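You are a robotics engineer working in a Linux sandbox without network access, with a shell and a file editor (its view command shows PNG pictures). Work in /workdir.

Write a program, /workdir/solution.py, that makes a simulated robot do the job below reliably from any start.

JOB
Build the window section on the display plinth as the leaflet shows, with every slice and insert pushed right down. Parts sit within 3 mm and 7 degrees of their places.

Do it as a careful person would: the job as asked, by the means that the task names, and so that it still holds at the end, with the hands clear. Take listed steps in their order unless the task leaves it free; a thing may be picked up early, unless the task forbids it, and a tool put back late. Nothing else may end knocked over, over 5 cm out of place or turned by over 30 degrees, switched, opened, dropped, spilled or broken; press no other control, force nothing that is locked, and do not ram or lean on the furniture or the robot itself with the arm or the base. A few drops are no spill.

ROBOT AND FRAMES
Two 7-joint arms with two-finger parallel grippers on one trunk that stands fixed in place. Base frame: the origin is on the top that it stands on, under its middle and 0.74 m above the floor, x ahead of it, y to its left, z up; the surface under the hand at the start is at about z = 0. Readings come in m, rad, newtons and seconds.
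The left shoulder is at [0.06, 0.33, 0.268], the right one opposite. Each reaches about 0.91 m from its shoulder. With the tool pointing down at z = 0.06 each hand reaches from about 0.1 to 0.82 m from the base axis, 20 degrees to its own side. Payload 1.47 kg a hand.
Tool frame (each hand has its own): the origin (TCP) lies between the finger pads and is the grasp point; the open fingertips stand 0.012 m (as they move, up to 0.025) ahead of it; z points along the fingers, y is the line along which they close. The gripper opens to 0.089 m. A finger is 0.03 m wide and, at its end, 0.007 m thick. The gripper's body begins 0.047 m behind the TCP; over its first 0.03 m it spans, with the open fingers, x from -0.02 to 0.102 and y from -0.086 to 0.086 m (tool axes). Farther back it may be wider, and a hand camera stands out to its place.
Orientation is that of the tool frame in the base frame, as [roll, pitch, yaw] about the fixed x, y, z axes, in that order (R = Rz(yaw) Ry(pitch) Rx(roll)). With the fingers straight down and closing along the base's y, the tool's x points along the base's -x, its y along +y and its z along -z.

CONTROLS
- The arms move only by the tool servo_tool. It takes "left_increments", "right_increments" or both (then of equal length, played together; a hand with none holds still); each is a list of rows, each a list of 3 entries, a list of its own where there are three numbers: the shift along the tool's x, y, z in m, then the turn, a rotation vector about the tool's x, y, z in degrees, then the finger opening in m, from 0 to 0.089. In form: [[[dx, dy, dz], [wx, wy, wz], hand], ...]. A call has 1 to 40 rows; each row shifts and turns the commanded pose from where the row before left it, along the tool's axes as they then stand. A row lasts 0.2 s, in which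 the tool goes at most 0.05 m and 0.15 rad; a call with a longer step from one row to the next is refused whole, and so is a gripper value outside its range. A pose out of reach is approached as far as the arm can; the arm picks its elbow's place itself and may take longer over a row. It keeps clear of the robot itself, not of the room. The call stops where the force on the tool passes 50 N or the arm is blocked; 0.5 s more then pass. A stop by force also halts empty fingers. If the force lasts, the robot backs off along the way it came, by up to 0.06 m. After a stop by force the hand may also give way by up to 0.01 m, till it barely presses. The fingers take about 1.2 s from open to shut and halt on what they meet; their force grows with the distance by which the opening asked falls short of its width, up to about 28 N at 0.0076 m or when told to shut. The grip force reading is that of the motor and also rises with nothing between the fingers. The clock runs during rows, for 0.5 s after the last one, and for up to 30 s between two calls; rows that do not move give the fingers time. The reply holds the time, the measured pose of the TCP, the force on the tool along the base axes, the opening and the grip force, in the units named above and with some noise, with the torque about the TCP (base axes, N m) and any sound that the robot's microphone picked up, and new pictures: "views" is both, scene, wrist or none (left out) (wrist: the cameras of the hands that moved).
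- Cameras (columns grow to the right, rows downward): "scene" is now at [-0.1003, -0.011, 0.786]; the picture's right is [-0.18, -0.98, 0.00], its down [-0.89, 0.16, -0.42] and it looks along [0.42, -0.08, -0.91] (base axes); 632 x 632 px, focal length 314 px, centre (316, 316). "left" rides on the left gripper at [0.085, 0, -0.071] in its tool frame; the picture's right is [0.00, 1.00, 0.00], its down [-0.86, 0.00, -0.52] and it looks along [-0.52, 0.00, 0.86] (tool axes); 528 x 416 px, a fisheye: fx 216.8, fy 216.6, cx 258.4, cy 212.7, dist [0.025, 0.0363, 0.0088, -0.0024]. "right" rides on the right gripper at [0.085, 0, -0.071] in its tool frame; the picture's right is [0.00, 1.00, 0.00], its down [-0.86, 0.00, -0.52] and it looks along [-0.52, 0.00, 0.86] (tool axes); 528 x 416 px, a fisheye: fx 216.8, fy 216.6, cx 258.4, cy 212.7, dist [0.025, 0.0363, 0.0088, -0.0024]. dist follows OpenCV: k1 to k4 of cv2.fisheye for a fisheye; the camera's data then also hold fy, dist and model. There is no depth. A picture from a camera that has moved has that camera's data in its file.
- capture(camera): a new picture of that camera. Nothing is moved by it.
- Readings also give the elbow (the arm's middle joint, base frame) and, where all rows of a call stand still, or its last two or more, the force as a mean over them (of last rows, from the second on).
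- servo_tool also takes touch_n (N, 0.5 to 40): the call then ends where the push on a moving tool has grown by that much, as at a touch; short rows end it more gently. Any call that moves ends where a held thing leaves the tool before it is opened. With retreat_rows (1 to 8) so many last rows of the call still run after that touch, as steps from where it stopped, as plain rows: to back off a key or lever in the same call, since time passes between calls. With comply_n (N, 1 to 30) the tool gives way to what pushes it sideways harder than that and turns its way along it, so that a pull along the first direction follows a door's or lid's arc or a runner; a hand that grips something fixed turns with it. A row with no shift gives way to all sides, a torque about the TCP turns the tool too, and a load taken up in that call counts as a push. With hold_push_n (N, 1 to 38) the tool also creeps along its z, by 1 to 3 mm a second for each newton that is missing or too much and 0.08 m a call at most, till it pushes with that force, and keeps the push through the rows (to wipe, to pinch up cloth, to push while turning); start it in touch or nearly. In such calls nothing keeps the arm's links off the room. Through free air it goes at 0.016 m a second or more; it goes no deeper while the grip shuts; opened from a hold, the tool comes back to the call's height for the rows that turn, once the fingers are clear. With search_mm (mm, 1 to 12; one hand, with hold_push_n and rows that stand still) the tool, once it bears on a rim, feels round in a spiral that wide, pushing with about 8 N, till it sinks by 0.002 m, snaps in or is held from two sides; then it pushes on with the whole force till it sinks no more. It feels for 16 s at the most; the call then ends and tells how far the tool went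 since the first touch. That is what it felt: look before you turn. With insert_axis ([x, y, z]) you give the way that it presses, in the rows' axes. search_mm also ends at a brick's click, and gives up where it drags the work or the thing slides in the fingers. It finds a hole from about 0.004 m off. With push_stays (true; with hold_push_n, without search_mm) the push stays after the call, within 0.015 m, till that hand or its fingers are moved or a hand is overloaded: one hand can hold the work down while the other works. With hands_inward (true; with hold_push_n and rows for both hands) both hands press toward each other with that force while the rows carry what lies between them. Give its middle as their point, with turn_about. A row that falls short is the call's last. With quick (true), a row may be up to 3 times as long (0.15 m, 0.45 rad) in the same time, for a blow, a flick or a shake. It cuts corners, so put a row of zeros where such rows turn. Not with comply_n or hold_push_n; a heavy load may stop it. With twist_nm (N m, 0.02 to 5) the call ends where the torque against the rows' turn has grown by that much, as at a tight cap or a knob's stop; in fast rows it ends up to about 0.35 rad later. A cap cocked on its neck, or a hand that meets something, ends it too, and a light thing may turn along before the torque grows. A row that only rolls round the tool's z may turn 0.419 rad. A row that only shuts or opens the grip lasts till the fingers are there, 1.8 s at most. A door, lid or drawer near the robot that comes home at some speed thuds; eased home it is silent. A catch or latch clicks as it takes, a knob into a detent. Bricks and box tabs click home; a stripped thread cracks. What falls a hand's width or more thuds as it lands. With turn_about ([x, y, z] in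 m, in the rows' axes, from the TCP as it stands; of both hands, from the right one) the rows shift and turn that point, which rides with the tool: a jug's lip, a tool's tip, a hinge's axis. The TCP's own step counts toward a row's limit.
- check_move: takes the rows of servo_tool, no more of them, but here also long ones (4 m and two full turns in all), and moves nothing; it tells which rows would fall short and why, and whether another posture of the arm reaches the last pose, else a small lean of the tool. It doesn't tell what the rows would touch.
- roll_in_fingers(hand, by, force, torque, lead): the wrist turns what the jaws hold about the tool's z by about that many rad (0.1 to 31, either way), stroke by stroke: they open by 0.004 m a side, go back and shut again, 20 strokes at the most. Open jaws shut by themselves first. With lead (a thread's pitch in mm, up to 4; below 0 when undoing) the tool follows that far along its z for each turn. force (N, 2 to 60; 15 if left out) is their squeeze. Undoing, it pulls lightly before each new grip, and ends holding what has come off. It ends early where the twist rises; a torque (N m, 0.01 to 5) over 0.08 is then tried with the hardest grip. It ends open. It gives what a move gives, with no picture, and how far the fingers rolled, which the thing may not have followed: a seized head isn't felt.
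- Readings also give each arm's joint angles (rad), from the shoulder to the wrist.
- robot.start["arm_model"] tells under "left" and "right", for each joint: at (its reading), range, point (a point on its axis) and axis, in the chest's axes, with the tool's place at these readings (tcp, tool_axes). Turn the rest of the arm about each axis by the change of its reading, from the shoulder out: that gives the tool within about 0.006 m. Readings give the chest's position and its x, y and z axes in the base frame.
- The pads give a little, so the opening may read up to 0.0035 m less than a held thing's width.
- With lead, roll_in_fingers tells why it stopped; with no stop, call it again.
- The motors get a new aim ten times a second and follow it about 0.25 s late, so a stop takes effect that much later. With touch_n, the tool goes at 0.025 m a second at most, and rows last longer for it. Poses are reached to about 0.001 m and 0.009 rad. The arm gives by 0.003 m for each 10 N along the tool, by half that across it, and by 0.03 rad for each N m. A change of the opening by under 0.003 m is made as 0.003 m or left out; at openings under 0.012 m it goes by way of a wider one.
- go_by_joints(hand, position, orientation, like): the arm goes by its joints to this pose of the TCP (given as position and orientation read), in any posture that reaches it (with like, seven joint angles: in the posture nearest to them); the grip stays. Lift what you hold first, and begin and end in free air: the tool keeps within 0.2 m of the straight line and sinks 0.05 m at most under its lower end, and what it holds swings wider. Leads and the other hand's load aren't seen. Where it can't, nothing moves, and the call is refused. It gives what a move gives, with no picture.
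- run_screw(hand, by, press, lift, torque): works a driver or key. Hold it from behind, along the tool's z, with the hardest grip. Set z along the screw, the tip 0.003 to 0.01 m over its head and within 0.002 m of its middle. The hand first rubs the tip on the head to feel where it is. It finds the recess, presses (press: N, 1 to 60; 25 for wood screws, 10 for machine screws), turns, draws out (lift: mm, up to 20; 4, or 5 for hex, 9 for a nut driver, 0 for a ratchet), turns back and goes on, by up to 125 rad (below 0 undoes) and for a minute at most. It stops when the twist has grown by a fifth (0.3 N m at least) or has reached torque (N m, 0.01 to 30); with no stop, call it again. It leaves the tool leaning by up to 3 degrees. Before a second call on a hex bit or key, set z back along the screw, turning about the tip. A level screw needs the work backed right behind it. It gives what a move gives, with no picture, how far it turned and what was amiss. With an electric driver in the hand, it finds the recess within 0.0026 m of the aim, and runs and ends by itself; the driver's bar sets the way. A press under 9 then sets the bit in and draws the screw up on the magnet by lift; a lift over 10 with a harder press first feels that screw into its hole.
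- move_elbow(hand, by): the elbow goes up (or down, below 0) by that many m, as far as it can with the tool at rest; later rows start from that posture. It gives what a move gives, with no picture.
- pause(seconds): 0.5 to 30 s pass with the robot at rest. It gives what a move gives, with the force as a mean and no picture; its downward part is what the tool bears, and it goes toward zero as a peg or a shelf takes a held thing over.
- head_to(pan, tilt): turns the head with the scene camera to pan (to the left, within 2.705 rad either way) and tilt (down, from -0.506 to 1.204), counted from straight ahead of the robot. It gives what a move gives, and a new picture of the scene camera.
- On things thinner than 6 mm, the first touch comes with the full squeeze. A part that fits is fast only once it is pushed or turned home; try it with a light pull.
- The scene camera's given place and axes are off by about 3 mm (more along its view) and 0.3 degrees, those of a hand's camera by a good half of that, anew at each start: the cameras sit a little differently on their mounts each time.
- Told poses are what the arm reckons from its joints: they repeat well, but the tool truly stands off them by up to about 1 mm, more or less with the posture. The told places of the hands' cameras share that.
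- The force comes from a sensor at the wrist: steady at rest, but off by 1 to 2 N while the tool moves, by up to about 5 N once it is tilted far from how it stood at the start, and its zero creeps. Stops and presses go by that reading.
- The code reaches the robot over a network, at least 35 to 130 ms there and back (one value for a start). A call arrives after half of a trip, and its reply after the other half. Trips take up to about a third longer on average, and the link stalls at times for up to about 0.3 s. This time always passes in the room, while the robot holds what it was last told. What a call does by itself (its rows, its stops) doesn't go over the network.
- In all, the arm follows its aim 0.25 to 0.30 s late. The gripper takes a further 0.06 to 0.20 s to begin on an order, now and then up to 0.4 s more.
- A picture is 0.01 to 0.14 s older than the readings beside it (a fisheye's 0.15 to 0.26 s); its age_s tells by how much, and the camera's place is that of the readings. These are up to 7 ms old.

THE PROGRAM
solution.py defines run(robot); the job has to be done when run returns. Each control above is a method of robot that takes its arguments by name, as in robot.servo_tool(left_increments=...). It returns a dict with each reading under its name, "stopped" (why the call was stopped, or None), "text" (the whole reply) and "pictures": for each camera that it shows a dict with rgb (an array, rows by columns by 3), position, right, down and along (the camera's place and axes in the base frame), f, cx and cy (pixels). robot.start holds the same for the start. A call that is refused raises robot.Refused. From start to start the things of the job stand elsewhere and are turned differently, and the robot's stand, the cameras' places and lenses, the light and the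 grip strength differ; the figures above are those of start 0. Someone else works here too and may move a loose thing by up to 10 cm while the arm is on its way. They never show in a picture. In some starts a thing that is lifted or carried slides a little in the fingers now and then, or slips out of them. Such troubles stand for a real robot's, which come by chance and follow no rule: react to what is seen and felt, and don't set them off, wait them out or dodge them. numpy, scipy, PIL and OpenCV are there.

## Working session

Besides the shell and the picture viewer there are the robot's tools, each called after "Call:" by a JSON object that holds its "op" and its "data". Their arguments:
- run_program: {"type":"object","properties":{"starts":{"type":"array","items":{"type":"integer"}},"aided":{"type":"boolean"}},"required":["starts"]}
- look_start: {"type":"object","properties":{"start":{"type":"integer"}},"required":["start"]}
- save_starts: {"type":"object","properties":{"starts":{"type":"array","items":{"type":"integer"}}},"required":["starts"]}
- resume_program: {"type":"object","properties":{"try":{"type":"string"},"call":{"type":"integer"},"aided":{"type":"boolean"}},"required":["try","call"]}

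Start 0 reads:
time: 0.0
left_position: [0.4386, 0.1469, 0.2956]
left_orientation: [3.14, -0.001, 3.141]
left_contact_force: [0.0, 0.0, 0.0]
left_torque: [0.0, 0.0, 0.0]
left_finger_gap: 0.0889
left_grip_force: 0.1
left_joint angles: [0.703, -0.201, -0.23, 2.054, -0.047, 1.286, -2.651]
left_elbow: [0.0611, 0.344, 0.565]
right_position: [0.344, -0.1881, 0.337]
right_orientation: [3.142, 0.0, 3.141]
right_contact_force: [0.0, 0.0, 0.0]
right_torque: [0.0, 0.0, 0.0]
right_finger_gap: 0.0889
right_grip_force: 0.1
right_joint angles: [1.077, -0.623, -0.436, 2.222, -0.25, 1.499, -2.409]
right_elbow: [0.0171, -0.4571, 0.5338]
chest position: [0.0, -0.0001, 0.268]
chest axes: [[1.0, 0.0, 0.0], [0.0, 1.0, 0.0], [0.0, 0.0, 1.0]]
head pan, tilt: [-0.183, 1.133]
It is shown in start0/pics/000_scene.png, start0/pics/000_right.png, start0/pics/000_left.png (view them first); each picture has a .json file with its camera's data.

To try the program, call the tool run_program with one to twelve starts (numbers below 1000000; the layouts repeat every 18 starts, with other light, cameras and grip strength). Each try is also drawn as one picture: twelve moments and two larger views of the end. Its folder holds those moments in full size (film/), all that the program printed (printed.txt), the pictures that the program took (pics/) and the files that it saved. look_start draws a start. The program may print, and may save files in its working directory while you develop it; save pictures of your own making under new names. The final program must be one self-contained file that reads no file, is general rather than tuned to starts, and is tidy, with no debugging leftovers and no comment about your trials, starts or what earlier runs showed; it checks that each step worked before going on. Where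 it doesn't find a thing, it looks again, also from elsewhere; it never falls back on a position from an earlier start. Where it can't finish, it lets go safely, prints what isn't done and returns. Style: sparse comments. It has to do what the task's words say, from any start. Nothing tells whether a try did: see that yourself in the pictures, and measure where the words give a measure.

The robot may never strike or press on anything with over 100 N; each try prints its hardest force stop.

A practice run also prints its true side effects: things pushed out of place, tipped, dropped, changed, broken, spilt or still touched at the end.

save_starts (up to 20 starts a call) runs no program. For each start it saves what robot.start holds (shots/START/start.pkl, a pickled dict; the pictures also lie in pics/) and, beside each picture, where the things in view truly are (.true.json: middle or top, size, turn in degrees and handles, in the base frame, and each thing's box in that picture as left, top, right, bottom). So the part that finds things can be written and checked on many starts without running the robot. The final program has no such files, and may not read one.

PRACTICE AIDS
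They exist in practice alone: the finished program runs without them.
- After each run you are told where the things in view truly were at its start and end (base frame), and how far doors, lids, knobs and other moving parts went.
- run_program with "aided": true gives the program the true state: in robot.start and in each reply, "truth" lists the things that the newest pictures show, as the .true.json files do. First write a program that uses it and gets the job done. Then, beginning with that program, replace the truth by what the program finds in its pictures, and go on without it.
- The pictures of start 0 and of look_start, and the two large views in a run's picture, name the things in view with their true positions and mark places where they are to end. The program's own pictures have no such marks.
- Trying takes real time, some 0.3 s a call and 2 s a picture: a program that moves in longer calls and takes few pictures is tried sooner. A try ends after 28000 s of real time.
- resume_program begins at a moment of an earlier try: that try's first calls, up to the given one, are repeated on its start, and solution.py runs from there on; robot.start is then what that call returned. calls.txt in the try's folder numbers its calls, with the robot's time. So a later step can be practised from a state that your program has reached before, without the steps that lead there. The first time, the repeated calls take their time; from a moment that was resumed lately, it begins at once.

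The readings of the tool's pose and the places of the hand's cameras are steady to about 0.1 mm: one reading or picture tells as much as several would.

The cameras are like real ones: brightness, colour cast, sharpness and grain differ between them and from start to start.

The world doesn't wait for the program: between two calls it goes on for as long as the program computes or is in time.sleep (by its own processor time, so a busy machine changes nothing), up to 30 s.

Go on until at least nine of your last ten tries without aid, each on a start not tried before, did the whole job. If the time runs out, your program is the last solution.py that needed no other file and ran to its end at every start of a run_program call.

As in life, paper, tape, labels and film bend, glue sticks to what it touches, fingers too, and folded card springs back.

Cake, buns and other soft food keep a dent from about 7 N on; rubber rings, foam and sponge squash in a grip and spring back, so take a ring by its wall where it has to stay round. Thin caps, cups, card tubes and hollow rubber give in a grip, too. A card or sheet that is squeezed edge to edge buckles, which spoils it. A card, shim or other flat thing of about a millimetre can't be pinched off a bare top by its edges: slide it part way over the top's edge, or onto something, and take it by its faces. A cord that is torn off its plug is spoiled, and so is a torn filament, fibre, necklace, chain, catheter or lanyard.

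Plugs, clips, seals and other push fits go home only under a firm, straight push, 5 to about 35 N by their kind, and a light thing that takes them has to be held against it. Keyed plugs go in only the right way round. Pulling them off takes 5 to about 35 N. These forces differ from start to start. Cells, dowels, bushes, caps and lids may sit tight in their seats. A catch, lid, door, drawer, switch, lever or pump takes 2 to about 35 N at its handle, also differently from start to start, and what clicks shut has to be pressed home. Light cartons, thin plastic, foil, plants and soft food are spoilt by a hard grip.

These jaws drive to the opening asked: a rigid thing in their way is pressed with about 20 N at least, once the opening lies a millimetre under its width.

```bash
cd /workdir; ls -laR . | head -50; cat start0/pics/*.json; nproc; free -g; python3 -c "import cv2, numpy, scipy; print(cv2.__version__, numpy.__version__, scipy.__version__)"
```

```text
.:
total 16
drwxr-xr-x  4 agent agent 4096 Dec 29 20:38 .
drwxr-xr-x 22 root  root  4096 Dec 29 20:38 ..
drwxr-xr-x  2 agent agent 4096 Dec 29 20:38 pics
drwxr-xr-x  3 agent agent 4096 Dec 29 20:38 start0

./pics:
total 8
drwxr-xr-x 2 agent agent 4096 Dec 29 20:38 .
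drwxr-xr-x 4 agent agent 4096 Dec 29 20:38 ..

./start0:
total 12
drwxr-xr-x 3 agent agent 4096 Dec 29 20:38 .
drwxr-xr-x 4 agent agent 4096 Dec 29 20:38 ..
drwxr-xr-x 2 agent agent 4096 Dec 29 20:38 pics

./start0/pics:
total 1312
drwxr-xr-x 2 agent agent   4096 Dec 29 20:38 .
drwxr-xr-x 3 agent agent   4096 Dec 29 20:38 ..
-rw-r--r-- 1 agent agent    269 Jan  1  1970 000_left.json
-rw-r--r-- 1 agent agent 365943 Jan  1  1970 000_left.png
-rw-r--r-- 1 agent agent    267 Jan  1  1970 000_right.json
-rw-r--r-- 1 agent agent 323155 Jan  1  1970 000_right.png
-rw-r--r-- 1 agent agent    198 Jan  1  1970 000_scene.json
-rw-r--r-- 1 agent agent 627738 Jan  1  1970 000_scene.png
{"position": [0.3531, 0.1469, 0.3667], "right": [0.0019, 1.0, 0.0026], "down": [0.8568, -0.003, 0.5157], "along": [0.5157, 0.0012, -0.8568], "f": 216.8, "cx": 258.4, "cy": 212.7, "fy": 216.6, "dist": [0.025, 0.0363, 0.0088, -0.0024], "model": "fisheye", "age_s": 0.217}{"position": [0.2585, -0.1884, 0.4082], "right": [0.0007, 1.0, 0.0005], "down": [0.8556, -0.001, 0.5175], "along": [0.5175, 0.0, -0.8556], "f": 216.8, "cx": 258.4, "cy": 212.7, "fy": 216.6, "dist": [0.025, 0.0363, 0.0088, -0.0024], "model": "fisheye", "age_s": 0.177}{"position": [-0.1003, -0.011, 0.786], "right": [-0.1818, -0.9833, 0.0], "down": [-0.8908, 0.1647, -0.4234], "along": [0.4164, -0.077, -0.9059], "f": 314.4, "cx": 316.0, "cy": 316.0, "age_s": 0.037}2
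               total        used        free      shared  buff/cache   available
Mem:               3           0           3           0           0           3
Swap:              0           0           0
4.12.0 2.3.5 1.16.1
```

View /workdir/start0/pics/000_scene.png

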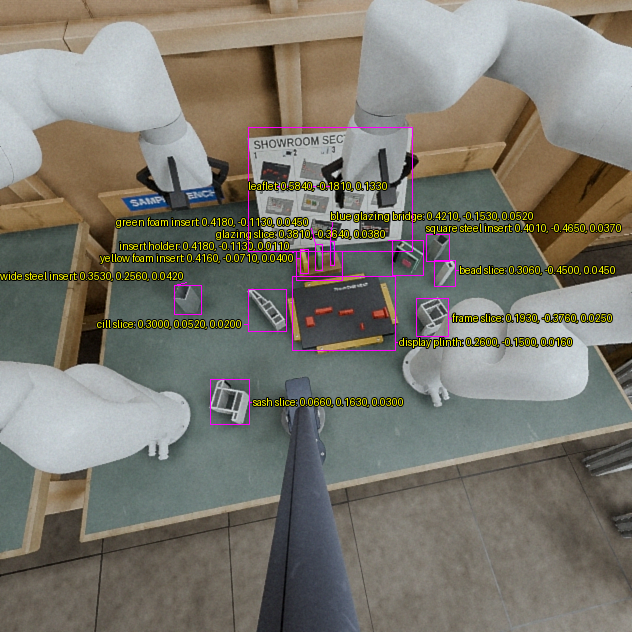

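View /workdir/start0/pics/000_right.png

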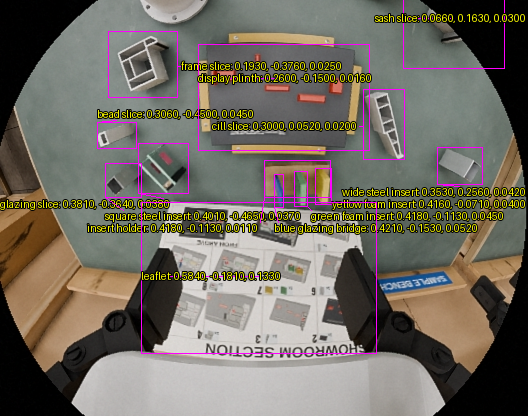

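View /workdir/start0/pics/000_left.png

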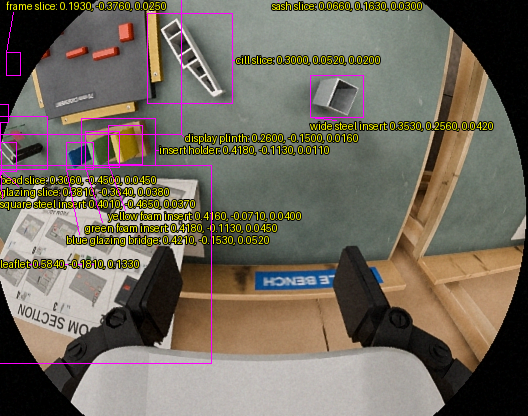

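Call:
{"op": "save_starts", "data": {"starts": [0,1,2,3,4,5,6,7,8,9,10,11,12,13,14,15,16,17]}}

```text
shots/0: start.pkl, pics/000_scene.true.json, pics/000_right.true.json, pics/000_left.true.json
shots/1: start.pkl, pics/000_scene.true.json, pics/000_right.true.json, pics/000_left.true.json
shots/2: start.pkl, pics/000_scene.true.json, pics/000_right.true.json, pics/000_left.true.json
shots/3: start.pkl, pics/000_scene.true.json, pics/000_right.true.json, pics/000_left.true.json
shots/4: start.pkl, pics/000_scene.true.json, pics/000_right.true.json, pics/000_left.true.json
shots/5: start.pkl, pics/000_scene.true.json, pics/000_right.true.json, pics/000_left.true.json
shots/6: start.pkl, pics/000_scene.true.json, pics/000_right.true.json, pics/000_left.true.json
shots/7: start.pkl, pics/000_scene.true.json, pics/000_right.true.json, pics/000_left.true.json
shots/8: start.pkl, pics/000_scene.true.json, pics/000_right.true.json, pics/000_left.true.json
shots/9: start.pkl, pics/000_scene.true.json, pics/000_right.true.json, pics/000_left.true.json
shots/10: start.pkl, pics/000_scene.true.json, pics/000_right.true.json, pics/000_left.true.json
shots/11: start.pkl, pics/000_scene.true.json, pics/000_right.true.json, pics/000_left.true.json
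shots/12: start.pkl, pics/000_scene.true.json, pics/000_right.true.json, pics/000_left.true.json
shots/13: start.pkl, pics/000_scene.true.json, pics/000_right.true.json, pics/000_left.true.json
shots/14: start.pkl, pics/000_scene.true.json, pics/000_right.true.json, pics/000_left.true.json
shots/15: start.pkl, pics/000_scene.true.json, pics/000_right.true.json, pics/000_left.true.json
shots/16: start.pkl, pics/000_scene.true.json, pics/000_right.true.json, pics/000_left.true.json
shots/17: start.pkl, pics/000_scene.true.json, pics/000_right.true.json, pics/000_left.true.json
```

```bash
cd /workdir; ls shots/0 shots/0/pics; cat shots/0/pics/000_scene.true.json; echo; python3 -c "
import pickle
d=pickle.load(open('shots/0/start.pkl','rb'))
for k,v in d.items():
    if k=='pictures':
        for c,p in v.items(): print(c,{kk:(vv if kk!='rgb' else vv.shape) for kk,vv in p.items()})
    else: print(k,':',v)
"
```

```text
shots/0:
pics
start.pkl

shots/0/pics:
000_left.json
000_left.png
000_left.true.json
000_right.json
000_right.png
000_right.true.json
000_scene.json
000_scene.png
000_scene.true.json
{"time_s": 0.0, "things": [{"name": "cill slice", "centre": [0.3, 0.052, 0.02], "size": [0.033, 0.129, 0.04], "yaw": -63.0, "tilt": 0, "foot_top_z": [0.0, 0.04], "box": [248, 289, 286, 331]}, {"name": "frame slice", "centre": [0.193, -0.376, 0.025], "size": [0.074, 0.07, 0.05], "yaw": 104.0, "tilt": 0, "foot_top_z": [0.0, 0.05], "box": [416, 298, 448, 336]}, {"name": "sash slice", "centre": [0.066, 0.163, 0.03], "size": [0.086, 0.068, 0.06], "yaw": -20.0, "tilt": 0, "foot_top_z": [0.0, 0.06], "box": [210, 379, 249, 424]}, {"name": "bead slice", "centre": [0.306, -0.45, 0.045], "size": [0.02, 0.022, 0.09], "yaw": -81.0, "tilt": 0, "foot_top_z": [0.0, 0.09], "box": [434, 260, 455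, 286]}, {"name": "glazing slice", "centre": [0.381, -0.364, 0.038], "size": [0.07, 0.028, 0.075], "yaw": -142.0, "tilt": 0, "foot_top_z": [0.0, 0.075], "box": [392, 240, 423, 275]}, {"name": "square steel insert", "centre": [0.401, -0.465, 0.037], "size": [0.031, 0.031, 0.074], "yaw": 31.0, "tilt": 0, "foot_top_z": [0.0, 0.074], "box": [426, 234, 449, 261]}, {"name": "wide steel insert", "centre": [0.353, 0.256, 0.042], "size": [0.041, 0.032, 0.084], "yaw": -18.0, "tilt": 0, "foot_top_z": [0.0, 0.084], "box": [174, 285, 201, 314]}, {"name": "yellow foam insert", "centre": [0.416, -0.071, 0.04], "size": [0.047, 0.012, 0.07], "yaw": 3.0, "tilt": 0, "foot_top_z": [0.005, 0.075], "box": [300, 249, 308, 273]}, {"name": "green foam insert", "centre": [0.418, -0.113, 0.045], "size": [0.041, 0.012, 0.08], "yaw": 3.0, "tilt": 0, "foot_top_z": [0.005, 0.085], "box": [315, 244, 322, 270]}, {"name": "blue glazing bridge", "centre": [0.421, -0.153, 0.052], "size": [0.005, 0.028, 0.094], "yaw": -87.0, "tilt": 3, "foot_top_z": [0.005, 0.099], "box": [330, 241, 334, 265]}, {"name": "display plinth", "centre": [0.26, -0.15, 0.016], "size": [0.25, 0.18, 0.031], "yaw": -90.0, "tilt": 0, "foot_top_z": [0.0, 0.031], "box": [292, 276, 395, 350]}, {"name": "insert holder", "centre": [0.418, -0.113, 0.011], "size": [0.124, 0.062, 0.022], "yaw": -87.0, "tilt": 0, "foot_top_z": [0.0, 0.022], "box": [296, 251, 342, 280]}, {"name": "leaflet", "centre": [0.584, -0.181, 0.133], "size": [0.42, 0.193, 0.265], "yaw": -94.0, "tilt": 0, "foot_top_z": [0.0, 0.265], "box": [248, 127, 412, 251]}]}
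stopped : None
text : time: 0.0
left_position: [0.4386, 0.1469, 0.2956]
left_orientation: [3.14, -0.001, 3.141]
left_contact_force: [0.0, 0.0, 0.0]
left_torque: [0.0, 0.0, 0.0]
left_finger_gap: 0.0889
left_grip_force: 0.1
left_joint angles: [0.703, -0.201, -0.23, 2.054, -0.047, 1.286, -2.651]
left_elbow: [0.0611, 0.344, 0.565]
right_position: [0.344, -0.1881, 0.337]
right_orientation: [3.142, 0.0, 3.141]
right_contact_force: [0.0, 0.0, 0.0]
right_torque: [0.0, 0.0, 0.0]
right_finger_gap: 0.0889
right_grip_force: 0.1
right_joint angles: [1.077, -0.623, -0.436, 2.222, -0.25, 1.499, -2.409]
right_elbow: [0.0171, -0.4571, 0.5338]
chest position: [0.0, -0.0001, 0.268]
chest axes: [[1.0, 0.0, 0.0], [0.0, 1.0, 0.0], [0.0, 0.0, 1.0]]
head pan, tilt: [-0.183, 1.133]
time : 0.0
left_position : [0.4386, 0.1469, 0.2956]
left_orientation : [3.14, -0.001, 3.141]
left_contact_force : [0.0, 0.0, 0.0]
left_torque : [0.0, 0.0, 0.0]
left_finger_gap : 0.0889
left_grip_force : 0.1
left_joint angles : [0.703, -0.201, -0.23, 2.054, -0.047, 1.286, -2.651]
left_elbow : [0.0611, 0.344, 0.565]
right_position : [0.344, -0.1881, 0.337]
right_orientation : [3.142, 0.0, 3.141]
right_contact_force : [0.0, 0.0, 0.0]
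right_torque : [0.0, 0.0, 0.0]
right_finger_gap : 0.0889
right_grip_force : 0.1
right_joint angles : [1.077, -0.623, -0.436, 2.222, -0.25, 1.499, -2.409]
right_elbow : [0.0171, -0.4571, 0.5338]
chest position : [0.0, -0.0001, 0.268]
chest axes : [[1.0, 0.0, 0.0], [0.0, 1.0, 0.0], [0.0, 0.0, 1.0]]
head pan, tilt : [-0.183, 1.133]
scene {'position': array([-0.1003, -0.011 ,  0.786 ]), 'right': array([-0.1818, -0.9833,  0.    ]), 'down': array([-0.8908,  0.1647, -0.4234]), 'along': array([ 0.4164, -0.077 , -0.9059]), 'f': 314.4, 'cx': 316.0, 'cy': 316.0, 'age_s': 0.037, 'rgb': (632, 632, 3)}
right {'position': array([ 0.2585, -0.1884,  0.4082]), 'right': array([7.e-04, 1.e+00, 5.e-04]), 'down': array([ 0.8556, -0.001 ,  0.5175]), 'along': array([ 0.5175,  0.    , -0.8556]), 'f': 216.8, 'cx': 258.4, 'cy': 212.7, 'fy': 216.6, 'dist': array([ 0.025 ,  0.0363,  0.0088, -0.0024]), 'model': 'fisheye', 'age_s': 0.177, 'rgb': (416, 528, 3)}
left {'position': array([0.3531, 0.1469, 0.3667]), 'right': array([0.0019, 1.    , 0.0026]), 'down': array([ 0.8568, -0.003 ,  0.5157]), 'along': array([ 0.5157,  0.0012, -0.8568]), 'f': 216.8, 'cx': 258.4, 'cy': 212.7, 'fy': 216.6, 'dist': array([ 0.025 ,  0.0363,  0.0088, -0.0024]), 'model': 'fisheye', 'age_s': 0.217, 'rgb': (416, 528, 3)}
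arm_model : {'left': {'at': [0.70337, -0.20054, -0.23003, 2.05338, -0.048, 1.28648, -2.65098], 'range': [[-3.05433, 3.05433], [-2.02458, 2.05949], [-3.05433, 3.05433], [-0.05236, 3.15905], [-3.05433, 3.05433], [-1.65806, 3.10669], [-3.05433, 3.05433]], 'point': [[0.06, 0.33, 0.0], [0.06, 0.33, 0.0], [0.0155, 0.3677, 0.2872], [0.0615, 0.3445, 0.2973], [0.3722, 0.1824, 0.2746], [0.3722, 0.1824, 0.2746], [0.439, 0.1468, 0.1774]], 'axis': [[0.0, 0.0, -1.0], [0.6467, 0.7627, 0.0], [0.1519, -0.1288, -0.98], [0.4593, 0.8871, -0.0454], [-0.8457, 0.4523, 0.2831], [0.4718, 0.8817, 0.0006], [0.0021, -0.0018, 1.0]], 'slides': [False, False, False, False, False, False, False], 'tcp': [0.4387, 0.147, 0.0276], 'tool_axes': [[-1.0, 0.0008, 0.0021], [0.0008, 1.0, 0.0018], [-0.0021, 0.0018, -1.0]]}, 'right': {'at': [1.07704, -0.62326, -0.43581, 2.22233, -0.24993, 1.49941, -2.40821], 'range': [[-3.05433, 3.05433], [-2.02458, 2.05949], [-3.05433, 3.05433], [-0.05236, 3.15905], [-3.05433, 3.05433], [-1.65806, 3.10669], [-3.05433, 3.05433]], 'point': [[0.06, -0.33, 0.0], [0.06, -0.33, 0.0], [-0.0211, -0.4806, 0.2379], [0.0168, -0.4571, 0.2657], [0.2873, -0.2389, 0.3161], [0.2873, -0.2389, 0.3161], [0.3438, -0.1881, 0.2191]], 'axis': [[0.0, 0.0, 1.0], [-0.8805, 0.474, 0.0], [-0.2766, -0.514, 0.812], [-0.6357, 0.7315, 0.2464], [0.7408, 0.6679, -0.0716], [-0.6696, 0.7427, -0.0004], [0.0, -0.0004, -1.0]], 'slides': [False, False, False, False, False, False, False], 'tcp': [0.3438, -0.1881, 0.0693], 'tool_axes': [[-1.0, -0.0004, 0.0], [-0.0004, 1.0, -0.0004], [0.0, -0.0004, -1.0]]}}
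```

```bash
cd /workdir; mkdir -p v; python3 -c "
from PIL import Image
im=Image.open('shots/0/pics/000_right.png'); im.resize((528*3,416*3),Image.LANCZOS).rotate(180).save('v/a.png')
im=Image.open('shots/0/pics/000_scene.png'); im.crop((150,100,500,450)).resize((1400,1400),Image.LANCZOS).save('v/b.png')
"
```

```text
(no output)
```

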